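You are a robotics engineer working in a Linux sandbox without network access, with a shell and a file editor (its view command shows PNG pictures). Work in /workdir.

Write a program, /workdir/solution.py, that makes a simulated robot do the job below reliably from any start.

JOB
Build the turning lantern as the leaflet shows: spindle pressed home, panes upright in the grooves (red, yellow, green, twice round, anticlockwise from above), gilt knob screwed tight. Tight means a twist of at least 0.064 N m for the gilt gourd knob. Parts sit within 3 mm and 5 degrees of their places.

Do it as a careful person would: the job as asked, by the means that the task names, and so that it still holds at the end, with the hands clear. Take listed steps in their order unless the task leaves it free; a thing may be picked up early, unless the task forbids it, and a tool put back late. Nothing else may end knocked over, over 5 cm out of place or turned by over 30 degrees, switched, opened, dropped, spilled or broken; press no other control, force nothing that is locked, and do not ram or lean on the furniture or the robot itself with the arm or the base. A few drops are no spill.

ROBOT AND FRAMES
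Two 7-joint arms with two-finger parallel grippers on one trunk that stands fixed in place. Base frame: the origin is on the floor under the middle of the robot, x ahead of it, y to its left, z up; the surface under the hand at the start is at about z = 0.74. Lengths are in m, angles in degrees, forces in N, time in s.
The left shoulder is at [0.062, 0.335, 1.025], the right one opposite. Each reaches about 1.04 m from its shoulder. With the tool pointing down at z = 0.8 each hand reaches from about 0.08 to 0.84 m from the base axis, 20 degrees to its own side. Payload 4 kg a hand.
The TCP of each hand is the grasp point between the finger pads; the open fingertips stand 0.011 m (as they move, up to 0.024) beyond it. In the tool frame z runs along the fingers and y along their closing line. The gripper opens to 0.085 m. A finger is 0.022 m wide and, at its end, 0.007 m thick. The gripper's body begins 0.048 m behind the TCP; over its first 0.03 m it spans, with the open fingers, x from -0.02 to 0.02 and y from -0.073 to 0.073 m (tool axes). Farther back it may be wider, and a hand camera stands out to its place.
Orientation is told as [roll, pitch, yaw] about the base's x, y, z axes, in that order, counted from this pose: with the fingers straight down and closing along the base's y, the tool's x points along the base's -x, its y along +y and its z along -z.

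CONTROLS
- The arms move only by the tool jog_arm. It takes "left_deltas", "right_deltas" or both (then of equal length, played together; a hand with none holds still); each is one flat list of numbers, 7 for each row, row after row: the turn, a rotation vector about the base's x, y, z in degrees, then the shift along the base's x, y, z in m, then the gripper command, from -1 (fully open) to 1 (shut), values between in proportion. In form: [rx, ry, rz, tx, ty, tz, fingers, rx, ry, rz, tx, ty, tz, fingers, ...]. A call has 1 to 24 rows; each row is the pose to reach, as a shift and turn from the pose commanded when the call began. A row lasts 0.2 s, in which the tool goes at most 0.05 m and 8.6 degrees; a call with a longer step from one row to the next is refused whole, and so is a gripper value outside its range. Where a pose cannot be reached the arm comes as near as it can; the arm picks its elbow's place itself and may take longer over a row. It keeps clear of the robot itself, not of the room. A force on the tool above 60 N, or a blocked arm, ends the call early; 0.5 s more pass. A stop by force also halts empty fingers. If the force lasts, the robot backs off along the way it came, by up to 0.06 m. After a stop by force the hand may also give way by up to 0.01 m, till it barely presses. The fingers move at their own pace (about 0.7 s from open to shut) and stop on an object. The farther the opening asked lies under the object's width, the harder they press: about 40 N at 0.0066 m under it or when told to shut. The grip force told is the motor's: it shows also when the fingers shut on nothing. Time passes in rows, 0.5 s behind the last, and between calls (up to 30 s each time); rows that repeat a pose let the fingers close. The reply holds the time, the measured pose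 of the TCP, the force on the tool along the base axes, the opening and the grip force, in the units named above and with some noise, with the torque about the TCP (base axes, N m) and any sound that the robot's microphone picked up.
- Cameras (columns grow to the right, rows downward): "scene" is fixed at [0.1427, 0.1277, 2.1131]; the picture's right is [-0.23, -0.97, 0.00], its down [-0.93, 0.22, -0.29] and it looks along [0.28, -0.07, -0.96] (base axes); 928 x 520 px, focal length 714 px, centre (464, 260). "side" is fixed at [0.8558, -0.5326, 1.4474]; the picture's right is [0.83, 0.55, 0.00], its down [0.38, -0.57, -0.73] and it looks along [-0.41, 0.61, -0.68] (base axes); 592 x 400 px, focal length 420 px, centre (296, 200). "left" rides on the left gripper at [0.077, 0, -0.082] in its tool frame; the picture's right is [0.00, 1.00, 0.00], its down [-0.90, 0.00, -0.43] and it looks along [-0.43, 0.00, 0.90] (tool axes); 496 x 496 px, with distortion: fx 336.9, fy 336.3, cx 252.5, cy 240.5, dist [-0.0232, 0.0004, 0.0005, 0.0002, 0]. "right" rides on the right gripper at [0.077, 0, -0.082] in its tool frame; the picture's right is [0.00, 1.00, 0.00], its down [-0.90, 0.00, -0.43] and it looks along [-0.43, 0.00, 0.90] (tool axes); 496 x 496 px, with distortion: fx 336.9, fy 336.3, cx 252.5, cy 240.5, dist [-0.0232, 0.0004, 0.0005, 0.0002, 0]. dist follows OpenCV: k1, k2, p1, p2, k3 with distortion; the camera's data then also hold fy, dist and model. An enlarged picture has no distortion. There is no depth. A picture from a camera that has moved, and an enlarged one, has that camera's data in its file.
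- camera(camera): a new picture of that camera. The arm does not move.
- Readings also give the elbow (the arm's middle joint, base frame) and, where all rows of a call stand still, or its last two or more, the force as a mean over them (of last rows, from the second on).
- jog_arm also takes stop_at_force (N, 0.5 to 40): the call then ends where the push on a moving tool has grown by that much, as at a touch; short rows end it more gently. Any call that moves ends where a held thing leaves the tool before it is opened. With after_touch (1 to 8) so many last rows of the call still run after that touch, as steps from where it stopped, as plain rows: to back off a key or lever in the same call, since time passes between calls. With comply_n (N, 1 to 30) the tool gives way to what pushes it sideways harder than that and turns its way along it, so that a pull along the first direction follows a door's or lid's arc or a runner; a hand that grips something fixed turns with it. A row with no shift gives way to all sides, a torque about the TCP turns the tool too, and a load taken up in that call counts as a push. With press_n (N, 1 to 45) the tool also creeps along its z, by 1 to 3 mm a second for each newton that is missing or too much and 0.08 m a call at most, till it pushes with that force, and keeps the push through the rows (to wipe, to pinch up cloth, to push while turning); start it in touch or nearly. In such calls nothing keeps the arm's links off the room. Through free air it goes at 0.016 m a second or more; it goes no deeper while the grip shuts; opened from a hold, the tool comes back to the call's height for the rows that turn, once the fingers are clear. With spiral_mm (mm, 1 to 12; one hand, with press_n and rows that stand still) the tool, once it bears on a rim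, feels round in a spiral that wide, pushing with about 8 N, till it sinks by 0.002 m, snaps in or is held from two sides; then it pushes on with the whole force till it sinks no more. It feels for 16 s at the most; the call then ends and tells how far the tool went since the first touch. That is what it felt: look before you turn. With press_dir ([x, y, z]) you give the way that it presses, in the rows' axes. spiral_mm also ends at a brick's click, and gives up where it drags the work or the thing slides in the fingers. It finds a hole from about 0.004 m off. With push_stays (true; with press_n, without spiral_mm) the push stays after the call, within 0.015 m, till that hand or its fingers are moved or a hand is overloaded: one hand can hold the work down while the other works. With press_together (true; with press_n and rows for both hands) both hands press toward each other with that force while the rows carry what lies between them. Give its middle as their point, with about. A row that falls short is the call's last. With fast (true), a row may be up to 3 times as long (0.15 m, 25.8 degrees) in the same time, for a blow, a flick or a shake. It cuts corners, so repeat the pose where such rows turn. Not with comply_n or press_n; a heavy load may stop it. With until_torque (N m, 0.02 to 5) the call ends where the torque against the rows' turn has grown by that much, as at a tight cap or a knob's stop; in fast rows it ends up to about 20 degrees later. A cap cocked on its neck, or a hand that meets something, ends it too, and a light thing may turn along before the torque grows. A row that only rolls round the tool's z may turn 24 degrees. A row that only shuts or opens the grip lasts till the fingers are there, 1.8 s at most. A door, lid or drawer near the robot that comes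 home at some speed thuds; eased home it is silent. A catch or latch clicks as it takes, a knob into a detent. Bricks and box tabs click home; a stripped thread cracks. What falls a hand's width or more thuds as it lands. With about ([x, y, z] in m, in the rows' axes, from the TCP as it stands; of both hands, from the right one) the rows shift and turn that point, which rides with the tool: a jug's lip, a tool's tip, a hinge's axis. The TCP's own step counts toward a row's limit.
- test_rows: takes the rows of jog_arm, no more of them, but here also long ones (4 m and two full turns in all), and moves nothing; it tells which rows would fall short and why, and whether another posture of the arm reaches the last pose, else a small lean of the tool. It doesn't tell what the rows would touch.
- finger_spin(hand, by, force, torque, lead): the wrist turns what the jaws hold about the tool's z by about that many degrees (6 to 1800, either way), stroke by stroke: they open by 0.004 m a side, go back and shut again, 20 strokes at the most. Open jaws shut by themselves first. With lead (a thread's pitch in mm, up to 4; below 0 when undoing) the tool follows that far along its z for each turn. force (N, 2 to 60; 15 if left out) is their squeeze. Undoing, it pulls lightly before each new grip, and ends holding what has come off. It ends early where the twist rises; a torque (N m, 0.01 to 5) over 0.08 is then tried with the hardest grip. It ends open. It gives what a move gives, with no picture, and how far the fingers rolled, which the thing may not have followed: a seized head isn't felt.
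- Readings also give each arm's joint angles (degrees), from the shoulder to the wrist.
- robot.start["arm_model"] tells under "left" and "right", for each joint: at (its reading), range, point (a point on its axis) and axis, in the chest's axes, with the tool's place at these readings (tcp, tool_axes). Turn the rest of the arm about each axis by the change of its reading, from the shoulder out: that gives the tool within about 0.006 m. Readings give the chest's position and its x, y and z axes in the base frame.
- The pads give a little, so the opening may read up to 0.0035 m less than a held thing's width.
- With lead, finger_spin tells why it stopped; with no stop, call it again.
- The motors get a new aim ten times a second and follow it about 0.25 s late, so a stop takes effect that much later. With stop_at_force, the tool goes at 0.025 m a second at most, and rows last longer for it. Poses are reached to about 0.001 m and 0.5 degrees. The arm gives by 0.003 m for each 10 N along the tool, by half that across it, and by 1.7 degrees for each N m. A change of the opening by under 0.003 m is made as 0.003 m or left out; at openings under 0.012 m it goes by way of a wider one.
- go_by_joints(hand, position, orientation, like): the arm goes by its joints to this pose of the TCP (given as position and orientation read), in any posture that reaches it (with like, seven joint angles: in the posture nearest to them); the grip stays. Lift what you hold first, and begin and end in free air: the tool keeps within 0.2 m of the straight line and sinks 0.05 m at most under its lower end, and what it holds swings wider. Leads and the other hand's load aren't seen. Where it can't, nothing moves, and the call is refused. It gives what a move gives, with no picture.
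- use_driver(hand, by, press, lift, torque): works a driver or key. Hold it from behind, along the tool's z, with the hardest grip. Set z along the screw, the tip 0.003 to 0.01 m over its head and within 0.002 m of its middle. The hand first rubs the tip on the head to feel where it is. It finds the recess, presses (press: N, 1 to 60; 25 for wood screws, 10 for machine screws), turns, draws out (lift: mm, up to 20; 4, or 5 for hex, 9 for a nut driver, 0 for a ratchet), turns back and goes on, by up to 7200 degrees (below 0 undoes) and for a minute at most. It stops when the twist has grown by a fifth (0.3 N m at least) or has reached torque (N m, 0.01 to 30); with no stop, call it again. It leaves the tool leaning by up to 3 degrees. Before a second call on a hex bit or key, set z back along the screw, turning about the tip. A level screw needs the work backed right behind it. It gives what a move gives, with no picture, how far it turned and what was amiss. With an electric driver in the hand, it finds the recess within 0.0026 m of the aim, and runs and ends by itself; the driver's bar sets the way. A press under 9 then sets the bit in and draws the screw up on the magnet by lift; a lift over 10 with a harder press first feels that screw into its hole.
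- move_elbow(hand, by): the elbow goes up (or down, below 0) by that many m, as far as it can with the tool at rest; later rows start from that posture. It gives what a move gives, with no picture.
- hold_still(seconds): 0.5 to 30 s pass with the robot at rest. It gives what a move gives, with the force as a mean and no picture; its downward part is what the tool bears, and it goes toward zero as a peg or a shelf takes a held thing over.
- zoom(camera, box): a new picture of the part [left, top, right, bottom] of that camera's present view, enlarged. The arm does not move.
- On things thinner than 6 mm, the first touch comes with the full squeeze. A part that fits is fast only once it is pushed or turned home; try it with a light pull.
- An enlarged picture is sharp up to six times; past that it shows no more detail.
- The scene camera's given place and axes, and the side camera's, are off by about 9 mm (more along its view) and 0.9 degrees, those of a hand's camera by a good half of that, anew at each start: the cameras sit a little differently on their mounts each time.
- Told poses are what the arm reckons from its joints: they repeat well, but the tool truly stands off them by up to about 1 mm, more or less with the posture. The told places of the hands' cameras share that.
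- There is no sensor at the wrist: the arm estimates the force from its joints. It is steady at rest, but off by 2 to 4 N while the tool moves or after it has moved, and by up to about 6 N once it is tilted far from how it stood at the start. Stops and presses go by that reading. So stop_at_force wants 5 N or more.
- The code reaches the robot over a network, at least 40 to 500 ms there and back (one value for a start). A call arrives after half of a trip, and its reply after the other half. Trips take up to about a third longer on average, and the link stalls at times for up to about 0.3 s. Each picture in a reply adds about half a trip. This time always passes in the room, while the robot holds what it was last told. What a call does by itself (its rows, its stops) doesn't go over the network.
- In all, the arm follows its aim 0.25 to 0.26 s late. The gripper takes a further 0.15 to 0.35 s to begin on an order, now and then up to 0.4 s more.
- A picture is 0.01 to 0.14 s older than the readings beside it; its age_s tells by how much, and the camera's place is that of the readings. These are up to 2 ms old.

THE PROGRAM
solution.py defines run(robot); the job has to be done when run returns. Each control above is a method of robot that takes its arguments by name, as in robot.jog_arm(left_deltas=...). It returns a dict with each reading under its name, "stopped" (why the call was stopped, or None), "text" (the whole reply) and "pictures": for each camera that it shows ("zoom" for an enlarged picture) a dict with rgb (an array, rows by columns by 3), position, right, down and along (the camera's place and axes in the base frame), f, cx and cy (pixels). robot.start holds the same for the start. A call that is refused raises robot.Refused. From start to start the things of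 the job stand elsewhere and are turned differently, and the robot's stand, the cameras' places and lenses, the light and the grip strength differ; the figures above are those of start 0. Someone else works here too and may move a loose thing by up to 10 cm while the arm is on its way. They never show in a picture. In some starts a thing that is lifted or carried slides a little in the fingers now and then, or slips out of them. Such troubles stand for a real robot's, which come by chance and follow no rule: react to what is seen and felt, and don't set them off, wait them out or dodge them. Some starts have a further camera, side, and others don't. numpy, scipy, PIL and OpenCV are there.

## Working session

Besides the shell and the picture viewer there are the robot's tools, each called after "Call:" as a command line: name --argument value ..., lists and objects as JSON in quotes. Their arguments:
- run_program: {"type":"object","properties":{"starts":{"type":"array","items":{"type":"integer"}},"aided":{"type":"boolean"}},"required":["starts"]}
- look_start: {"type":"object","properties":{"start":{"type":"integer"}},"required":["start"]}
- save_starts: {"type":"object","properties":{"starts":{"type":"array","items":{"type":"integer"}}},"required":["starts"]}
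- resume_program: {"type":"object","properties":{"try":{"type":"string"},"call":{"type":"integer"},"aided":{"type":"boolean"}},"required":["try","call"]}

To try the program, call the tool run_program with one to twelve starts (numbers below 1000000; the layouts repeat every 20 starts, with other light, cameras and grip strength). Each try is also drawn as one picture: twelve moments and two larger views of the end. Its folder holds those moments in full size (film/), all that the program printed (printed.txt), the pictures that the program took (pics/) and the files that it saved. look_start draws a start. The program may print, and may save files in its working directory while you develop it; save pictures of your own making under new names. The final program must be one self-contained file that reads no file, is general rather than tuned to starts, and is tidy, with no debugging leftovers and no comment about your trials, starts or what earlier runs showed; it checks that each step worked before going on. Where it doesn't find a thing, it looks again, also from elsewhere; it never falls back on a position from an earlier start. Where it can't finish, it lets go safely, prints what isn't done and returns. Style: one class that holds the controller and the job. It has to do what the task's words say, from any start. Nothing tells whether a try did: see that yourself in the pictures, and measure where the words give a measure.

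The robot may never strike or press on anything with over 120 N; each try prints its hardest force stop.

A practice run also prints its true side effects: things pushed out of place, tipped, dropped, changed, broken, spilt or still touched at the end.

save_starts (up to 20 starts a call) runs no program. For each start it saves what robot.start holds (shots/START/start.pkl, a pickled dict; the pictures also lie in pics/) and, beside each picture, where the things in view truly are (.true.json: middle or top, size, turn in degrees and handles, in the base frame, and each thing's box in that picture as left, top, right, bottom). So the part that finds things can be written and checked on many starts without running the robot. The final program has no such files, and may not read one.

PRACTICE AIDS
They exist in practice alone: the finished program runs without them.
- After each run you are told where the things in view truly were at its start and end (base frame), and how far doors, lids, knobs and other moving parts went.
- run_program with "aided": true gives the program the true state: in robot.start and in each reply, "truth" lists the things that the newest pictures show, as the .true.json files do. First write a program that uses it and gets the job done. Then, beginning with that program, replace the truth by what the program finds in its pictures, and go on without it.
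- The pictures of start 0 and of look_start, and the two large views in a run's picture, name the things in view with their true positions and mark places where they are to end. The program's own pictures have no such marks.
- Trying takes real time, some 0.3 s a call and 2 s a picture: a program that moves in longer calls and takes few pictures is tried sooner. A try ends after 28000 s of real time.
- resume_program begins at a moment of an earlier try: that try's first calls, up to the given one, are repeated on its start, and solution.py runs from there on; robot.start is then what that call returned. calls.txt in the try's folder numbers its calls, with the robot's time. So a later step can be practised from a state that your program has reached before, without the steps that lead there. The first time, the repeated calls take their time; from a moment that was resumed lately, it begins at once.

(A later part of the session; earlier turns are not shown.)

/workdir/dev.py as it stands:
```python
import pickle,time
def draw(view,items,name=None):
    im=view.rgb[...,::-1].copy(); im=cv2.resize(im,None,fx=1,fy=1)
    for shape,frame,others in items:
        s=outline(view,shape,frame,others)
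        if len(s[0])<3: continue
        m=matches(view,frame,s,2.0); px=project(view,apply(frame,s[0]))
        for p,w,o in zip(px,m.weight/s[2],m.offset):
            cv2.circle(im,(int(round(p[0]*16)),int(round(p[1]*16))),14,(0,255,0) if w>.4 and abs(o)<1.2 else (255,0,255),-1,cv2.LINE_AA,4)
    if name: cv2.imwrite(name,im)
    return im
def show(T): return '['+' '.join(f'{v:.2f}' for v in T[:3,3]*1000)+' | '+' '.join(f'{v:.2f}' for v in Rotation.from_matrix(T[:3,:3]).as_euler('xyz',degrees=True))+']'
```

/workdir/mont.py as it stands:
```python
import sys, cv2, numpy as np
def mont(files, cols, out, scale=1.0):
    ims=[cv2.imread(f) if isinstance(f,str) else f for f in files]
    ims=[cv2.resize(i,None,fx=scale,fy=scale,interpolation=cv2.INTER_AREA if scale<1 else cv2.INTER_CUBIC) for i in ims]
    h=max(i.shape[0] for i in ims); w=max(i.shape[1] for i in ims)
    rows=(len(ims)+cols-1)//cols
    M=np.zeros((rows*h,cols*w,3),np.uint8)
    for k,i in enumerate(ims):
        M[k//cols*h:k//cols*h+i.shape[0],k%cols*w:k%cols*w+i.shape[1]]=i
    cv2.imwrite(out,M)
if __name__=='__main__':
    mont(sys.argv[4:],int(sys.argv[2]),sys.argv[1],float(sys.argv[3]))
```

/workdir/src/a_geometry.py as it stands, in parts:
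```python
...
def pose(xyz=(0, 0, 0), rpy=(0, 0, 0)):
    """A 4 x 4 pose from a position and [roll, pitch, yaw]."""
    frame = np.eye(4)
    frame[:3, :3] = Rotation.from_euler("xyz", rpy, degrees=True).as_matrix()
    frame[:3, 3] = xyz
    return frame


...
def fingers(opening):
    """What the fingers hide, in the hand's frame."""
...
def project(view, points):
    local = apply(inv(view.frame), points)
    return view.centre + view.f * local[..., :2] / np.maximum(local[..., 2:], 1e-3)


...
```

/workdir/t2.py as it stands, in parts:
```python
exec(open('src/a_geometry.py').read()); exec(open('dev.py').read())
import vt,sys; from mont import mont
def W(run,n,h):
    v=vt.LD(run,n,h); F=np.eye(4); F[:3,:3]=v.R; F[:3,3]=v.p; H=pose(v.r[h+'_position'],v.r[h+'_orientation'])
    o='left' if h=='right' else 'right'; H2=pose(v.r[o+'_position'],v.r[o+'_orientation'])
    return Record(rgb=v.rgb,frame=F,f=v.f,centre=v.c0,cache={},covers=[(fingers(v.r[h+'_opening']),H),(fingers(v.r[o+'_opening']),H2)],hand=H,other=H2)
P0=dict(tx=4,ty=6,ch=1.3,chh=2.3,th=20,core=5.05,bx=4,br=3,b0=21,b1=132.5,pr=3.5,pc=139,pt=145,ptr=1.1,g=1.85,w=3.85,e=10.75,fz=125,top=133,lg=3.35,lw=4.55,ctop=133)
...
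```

View /workdir/v/a.png

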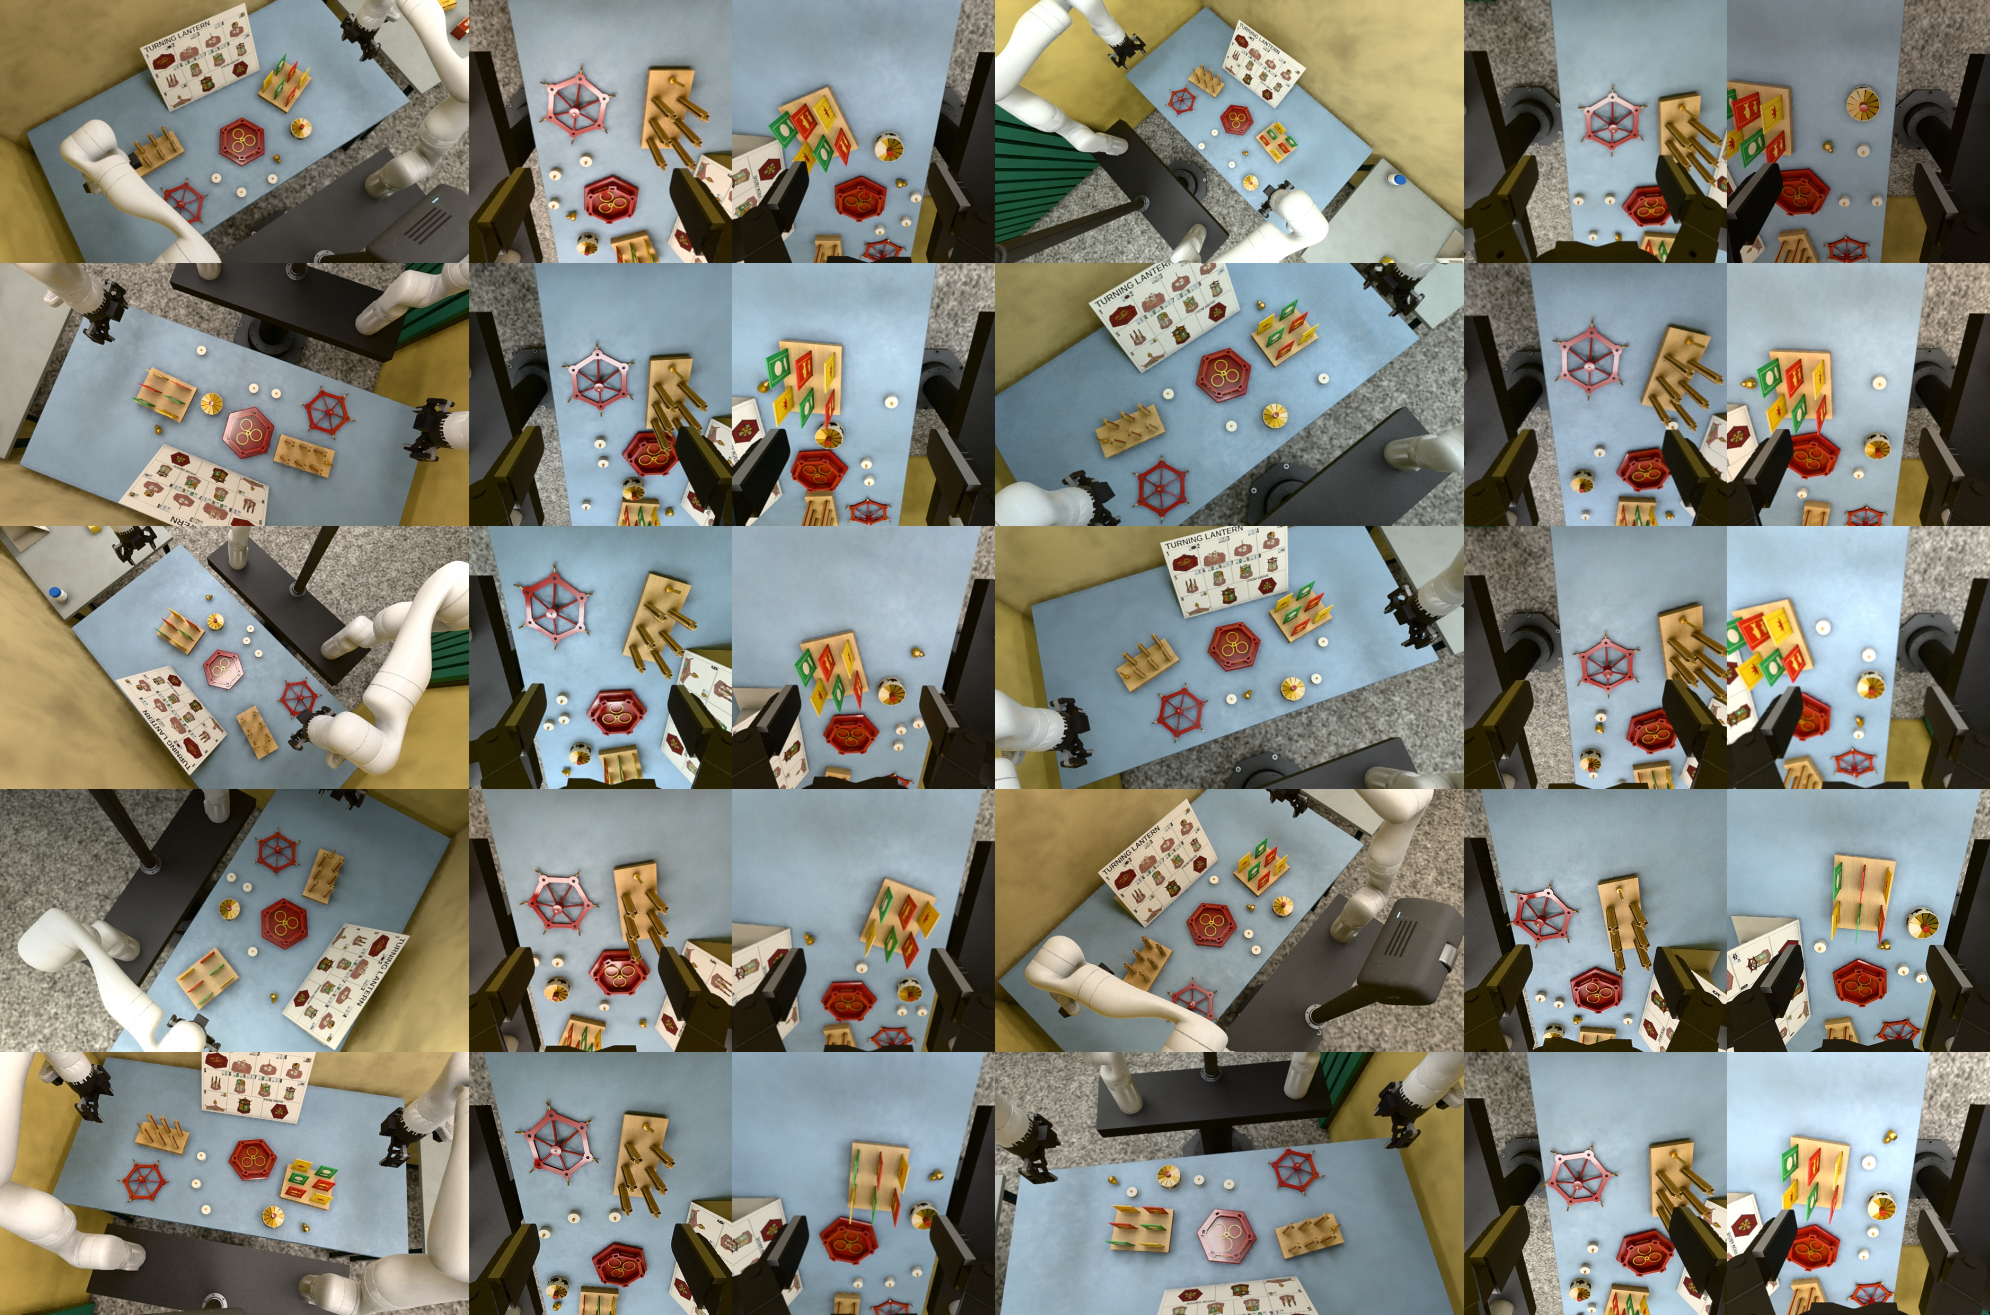

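```bash
cd /workdir; cat > sv.py <<'E'
exec(open('src/a_geometry.py').read()); exec(open('dev.py').read())
from mont import mont
def SV(k,run='008'):
    P,T,r=pickle.load(open(f'runs/{run}_start{k}/survey.pkl','rb')); V={}
    for c,p in P.items():
        F=np.eye(4); F[:3,:3]=Rotation.from_matrix(np.array([p['right'],p['down'],p['along']]).T).as_matrix(); F[:3,3]=p['position']
        cov=[(fingers(r[c+'_opening']),pose(r[c+'_position'],r[c+'_orientation']))] if c!='scene' else []
        V[c]=Record(rgb=p['rgb'],frame=F,f=p['f'],centre=np.array([p['cx'],p['cy']]),cache={},covers=cov)
    return V,T['scene']
if __name__=='__main__':
    ims=[]
    for k in range(20,30):
        V,T=SV(k); v=V['scene']
        X,Y=np.meshgrid(np.arange(1.05,.15,-.002),np.arange(.6,-.6,-.002),indexing='ij'); uv=project(v,np.stack([X,Y,0*X+.74],-1)).astype(np.float32)
        im=cv2.remap(v.rgb,uv[...,0],uv[...,1],cv2.INTER_LINEAR)[...,::-1].copy()
        for g in range(0,600,50): cv2.line(im,(g,0),(g,450),(255,255,255),1) if g==300 else None
        for g in range(25,450,50): cv2.putText(im,'%.1f'%(1.05-g*.002),(0,g+4),0,.4,(0,0,255)); cv2.line(im,(25,g),(40,g),(0,0,255))
        ims.append(im)
    mont(ims,4,'v/a.png',.83)
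E
python3 sv.py
```

```text
(no output)
```

View /workdir/v/a.png

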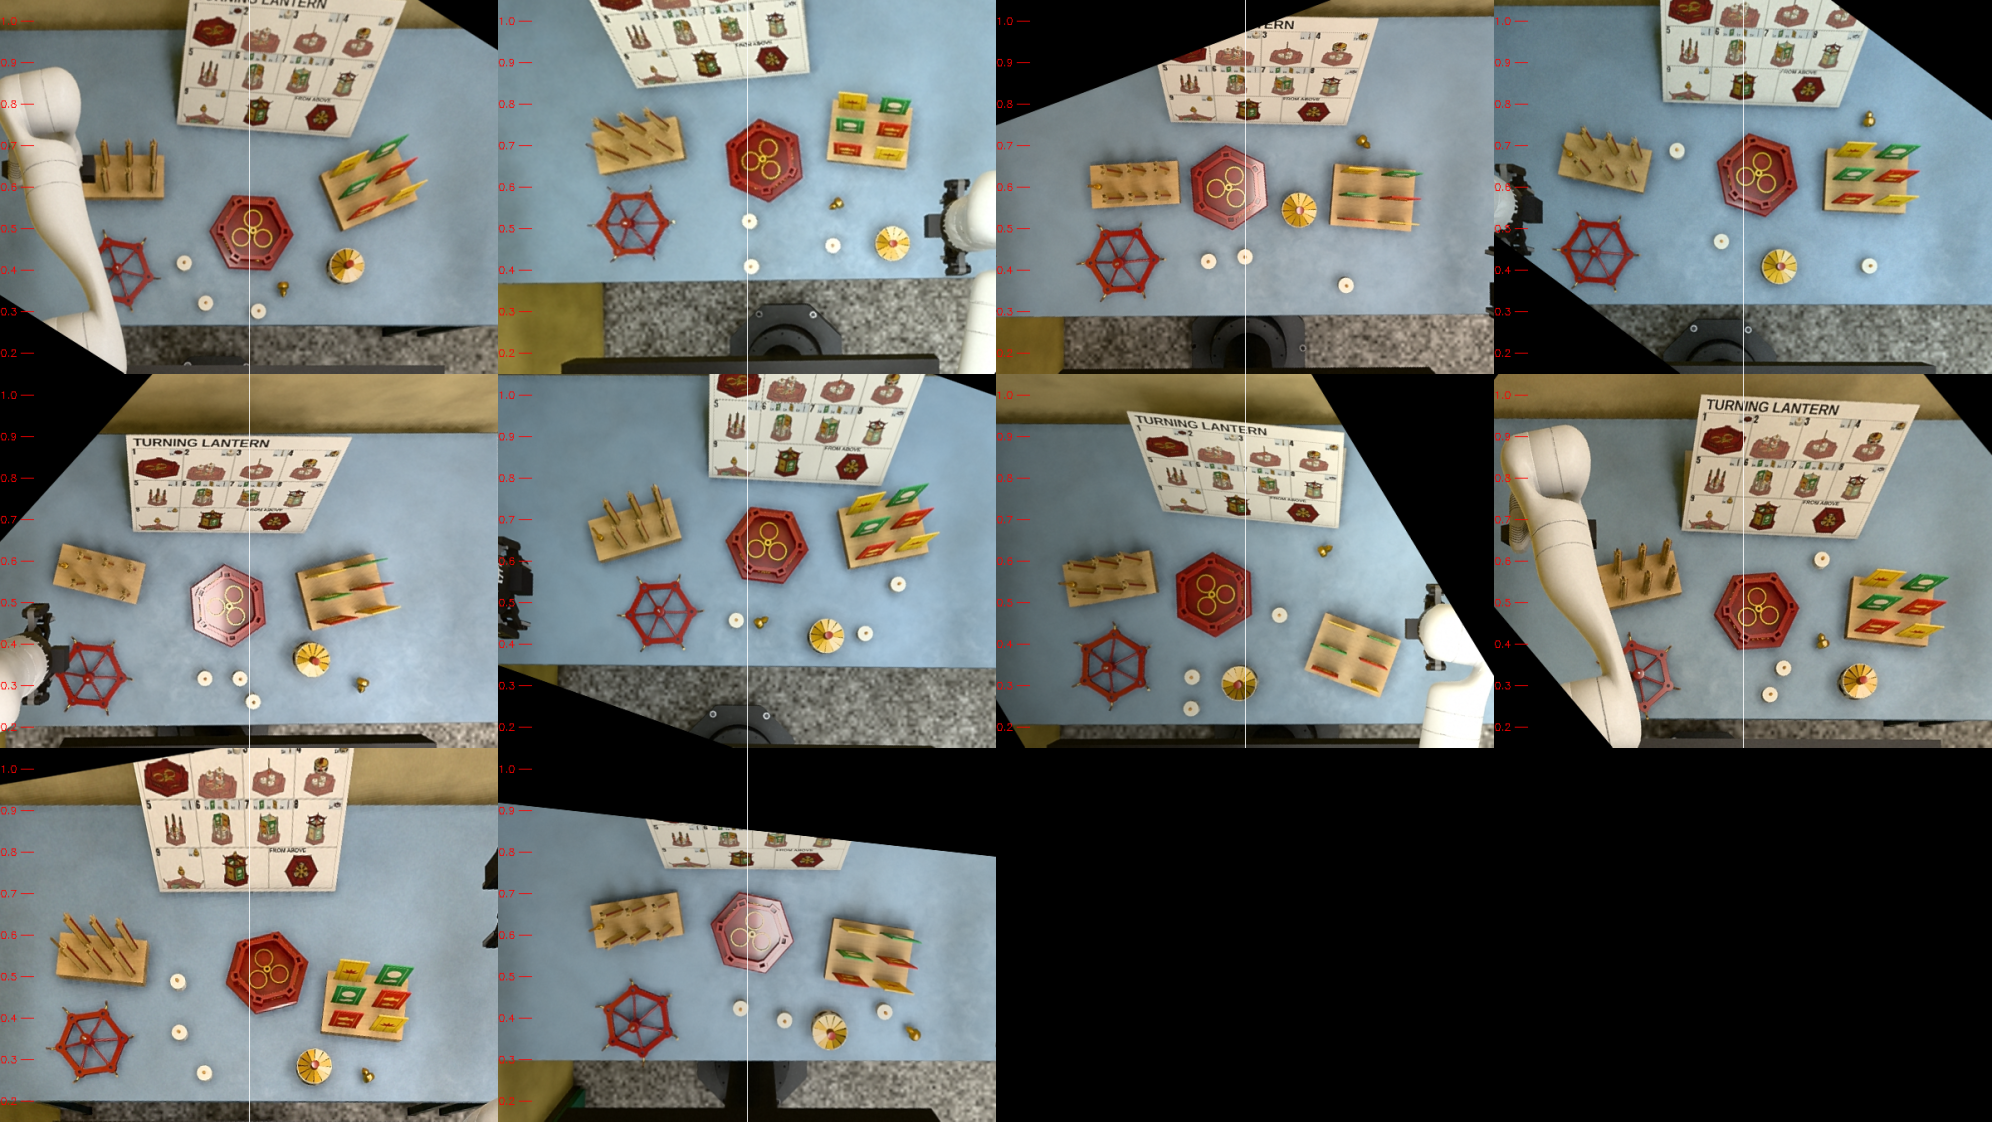

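```bash
cd /workdir; cat > t4.py <<'E'
exec(open('sv.py').read().split("if __name__")[0])
def chroma(rgb):
    a=np.log(cv2.GaussianBlur(rgb.astype(np.float32),(0,0),.7)+8); return np.dstack([a[...,0]-a[...,2],a[...,0]-a[...,1],a[...,1]])
for k in range(20,30):
    V,T=SV(k)
    for c in ('scene','right'):
        v=V[c]; C=chroma(v.rgb)
        X,Y=np.meshgrid(np.arange(.38,.7,.01),np.arange(-.5,.5,.01)); uv=project(v,np.stack([X,Y,0*X+.74],-1)).reshape(-1,2).astype(int)
        ok=((uv>=0)&(uv<v.rgb.shape[1::-1])).all(1); S=C[uv[ok,1],uv[ok,0]]
        blue=S[S[:,0]<np.percentile(S[:,0],10)+.15]; t=np.median(blue,0)
        print(k,c,t.round(2),np.percentile(blue-t,[2,98],axis=0).T.round(2).tolist())
        D=C-t; im=np.dstack([np.clip(D[...,2]*60+128,0,255)*0+np.clip(128-D[...,0]*300,0,255),np.clip(D[...,0]*150,0,255),np.clip(D[...,1]*200,0,255)]).astype(np.uint8)
        v.D=D
    if k in (20,22,24,29):
        v=V['scene']; X,Y=np.meshgrid(np.arange(.85,.15,-.0015),np.arange(.55,-.5,-.0015),indexing='ij'); uv=project(v,np.stack([X,Y,0*X+.74],-1)).astype(np.float32)
        R=cv2.remap(v.D,uv[...,0],uv[...,1],cv2.INTER_LINEAR)
        cv2.imwrite(f'v/c{k}.png',np.hstack([cv2.applyColorMap(np.clip(R[...,0]/2*255+25,0,255).astype(np.uint8),cv2.COLORMAP_TURBO),cv2.applyColorMap(np.clip(R[...,1]/2*255+25,0,255).astype(np.uint8),cv2.COLORMAP_TURBO),cv2.applyColorMap(np.clip(R[...,2]/2*255+128,0,255).astype(np.uint8),cv2.COLORMAP_TURBO)]))
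mont([f'v/c{k}.png' for k in (20,24,29)],1,'v/a.png',.9)
E
python3 t4.py
```

```text
20 scene [-0.15 -0.11  5.07] [[-0.02, 0.07], [-0.02, 0.04], [-0.35, 0.14]]
20 right [-0.18 -0.12  5.11] [[-0.02, 0.07], [-0.35, 0.05], [-0.39, 0.16]]
21 scene [-0.23 -0.16  5.25] [[-0.02, 0.09], [-0.02, 0.06], [-0.33, 0.13]]
21 right [-0.12 -0.08  4.9 ] [[-0.02, 0.05], [-0.02, 0.04], [-0.34, 0.11]]
22 scene [-0.12 -0.08  5.09] [[-0.03, 0.07], [-0.02, 0.05], [-0.4, 0.16]]
22 right [-0.22 -0.14  5.25] [[-0.03, 0.09], [-0.02, 0.06], [-0.4, 0.16]]
23 scene [-0.29 -0.19  5.14] [[-0.03, 0.05], [-0.03, 0.03], [-0.4, 0.17]]
23 right [-0.12 -0.08  5.24] [[-0.02, 0.07], [-0.02, 0.05], [-0.39, 0.17]]
24 scene [-0.15 -0.1   5.17] [[-0.02, 0.06], [-0.01, 0.04], [-0.42, 0.15]]
24 right [-0.15 -0.1   5.14] [[-0.02, 0.08], [-0.19, 0.04], [-0.38, 0.17]]
25 scene [-0.25 -0.16  5.15] [[-0.02, 0.05], [-0.02, 0.04], [-0.3, 0.16]]
25 right [-0.22 -0.14  5.36] [[-0.02, 0.09], [-0.02, 0.06], [-0.4, 0.16]]
26 scene [-0.18 -0.13  5.04] [[-0.03, 0.06], [-0.02, 0.03], [-0.47, 0.35]]
26 right [-0.15 -0.11  5.12] [[-0.03, 0.07], [-0.02, 0.04], [-0.36, 0.13]]
27 scene [-0.1  -0.09  5.04] [[-0.03, 0.09], [-0.02, 0.05], [-0.32, 0.12]]
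27 right [-0.19 -0.14  5.2 ] [[-0.03, 0.08], [-0.02, 0.04], [-0.31, 0.13]]
28 scene [-0.14 -0.09  5.15] [[-0.03, 0.06], [-0.02, 0.03], [-0.29, 0.11]]
28 right [-0.22 -0.14  5.1 ] [[-0.02, 0.05], [-0.01, 0.03], [-0.36, 0.13]]
29 scene [-0.19 -0.12  5.12] [[-0.03, 0.06], [-0.02, 0.04], [-0.38, 0.14]]
29 right [-0.19 -0.11  5.4 ] [[-0.03, 0.1], [-0.02, 0.06], [-0.38, 0.13]]
```

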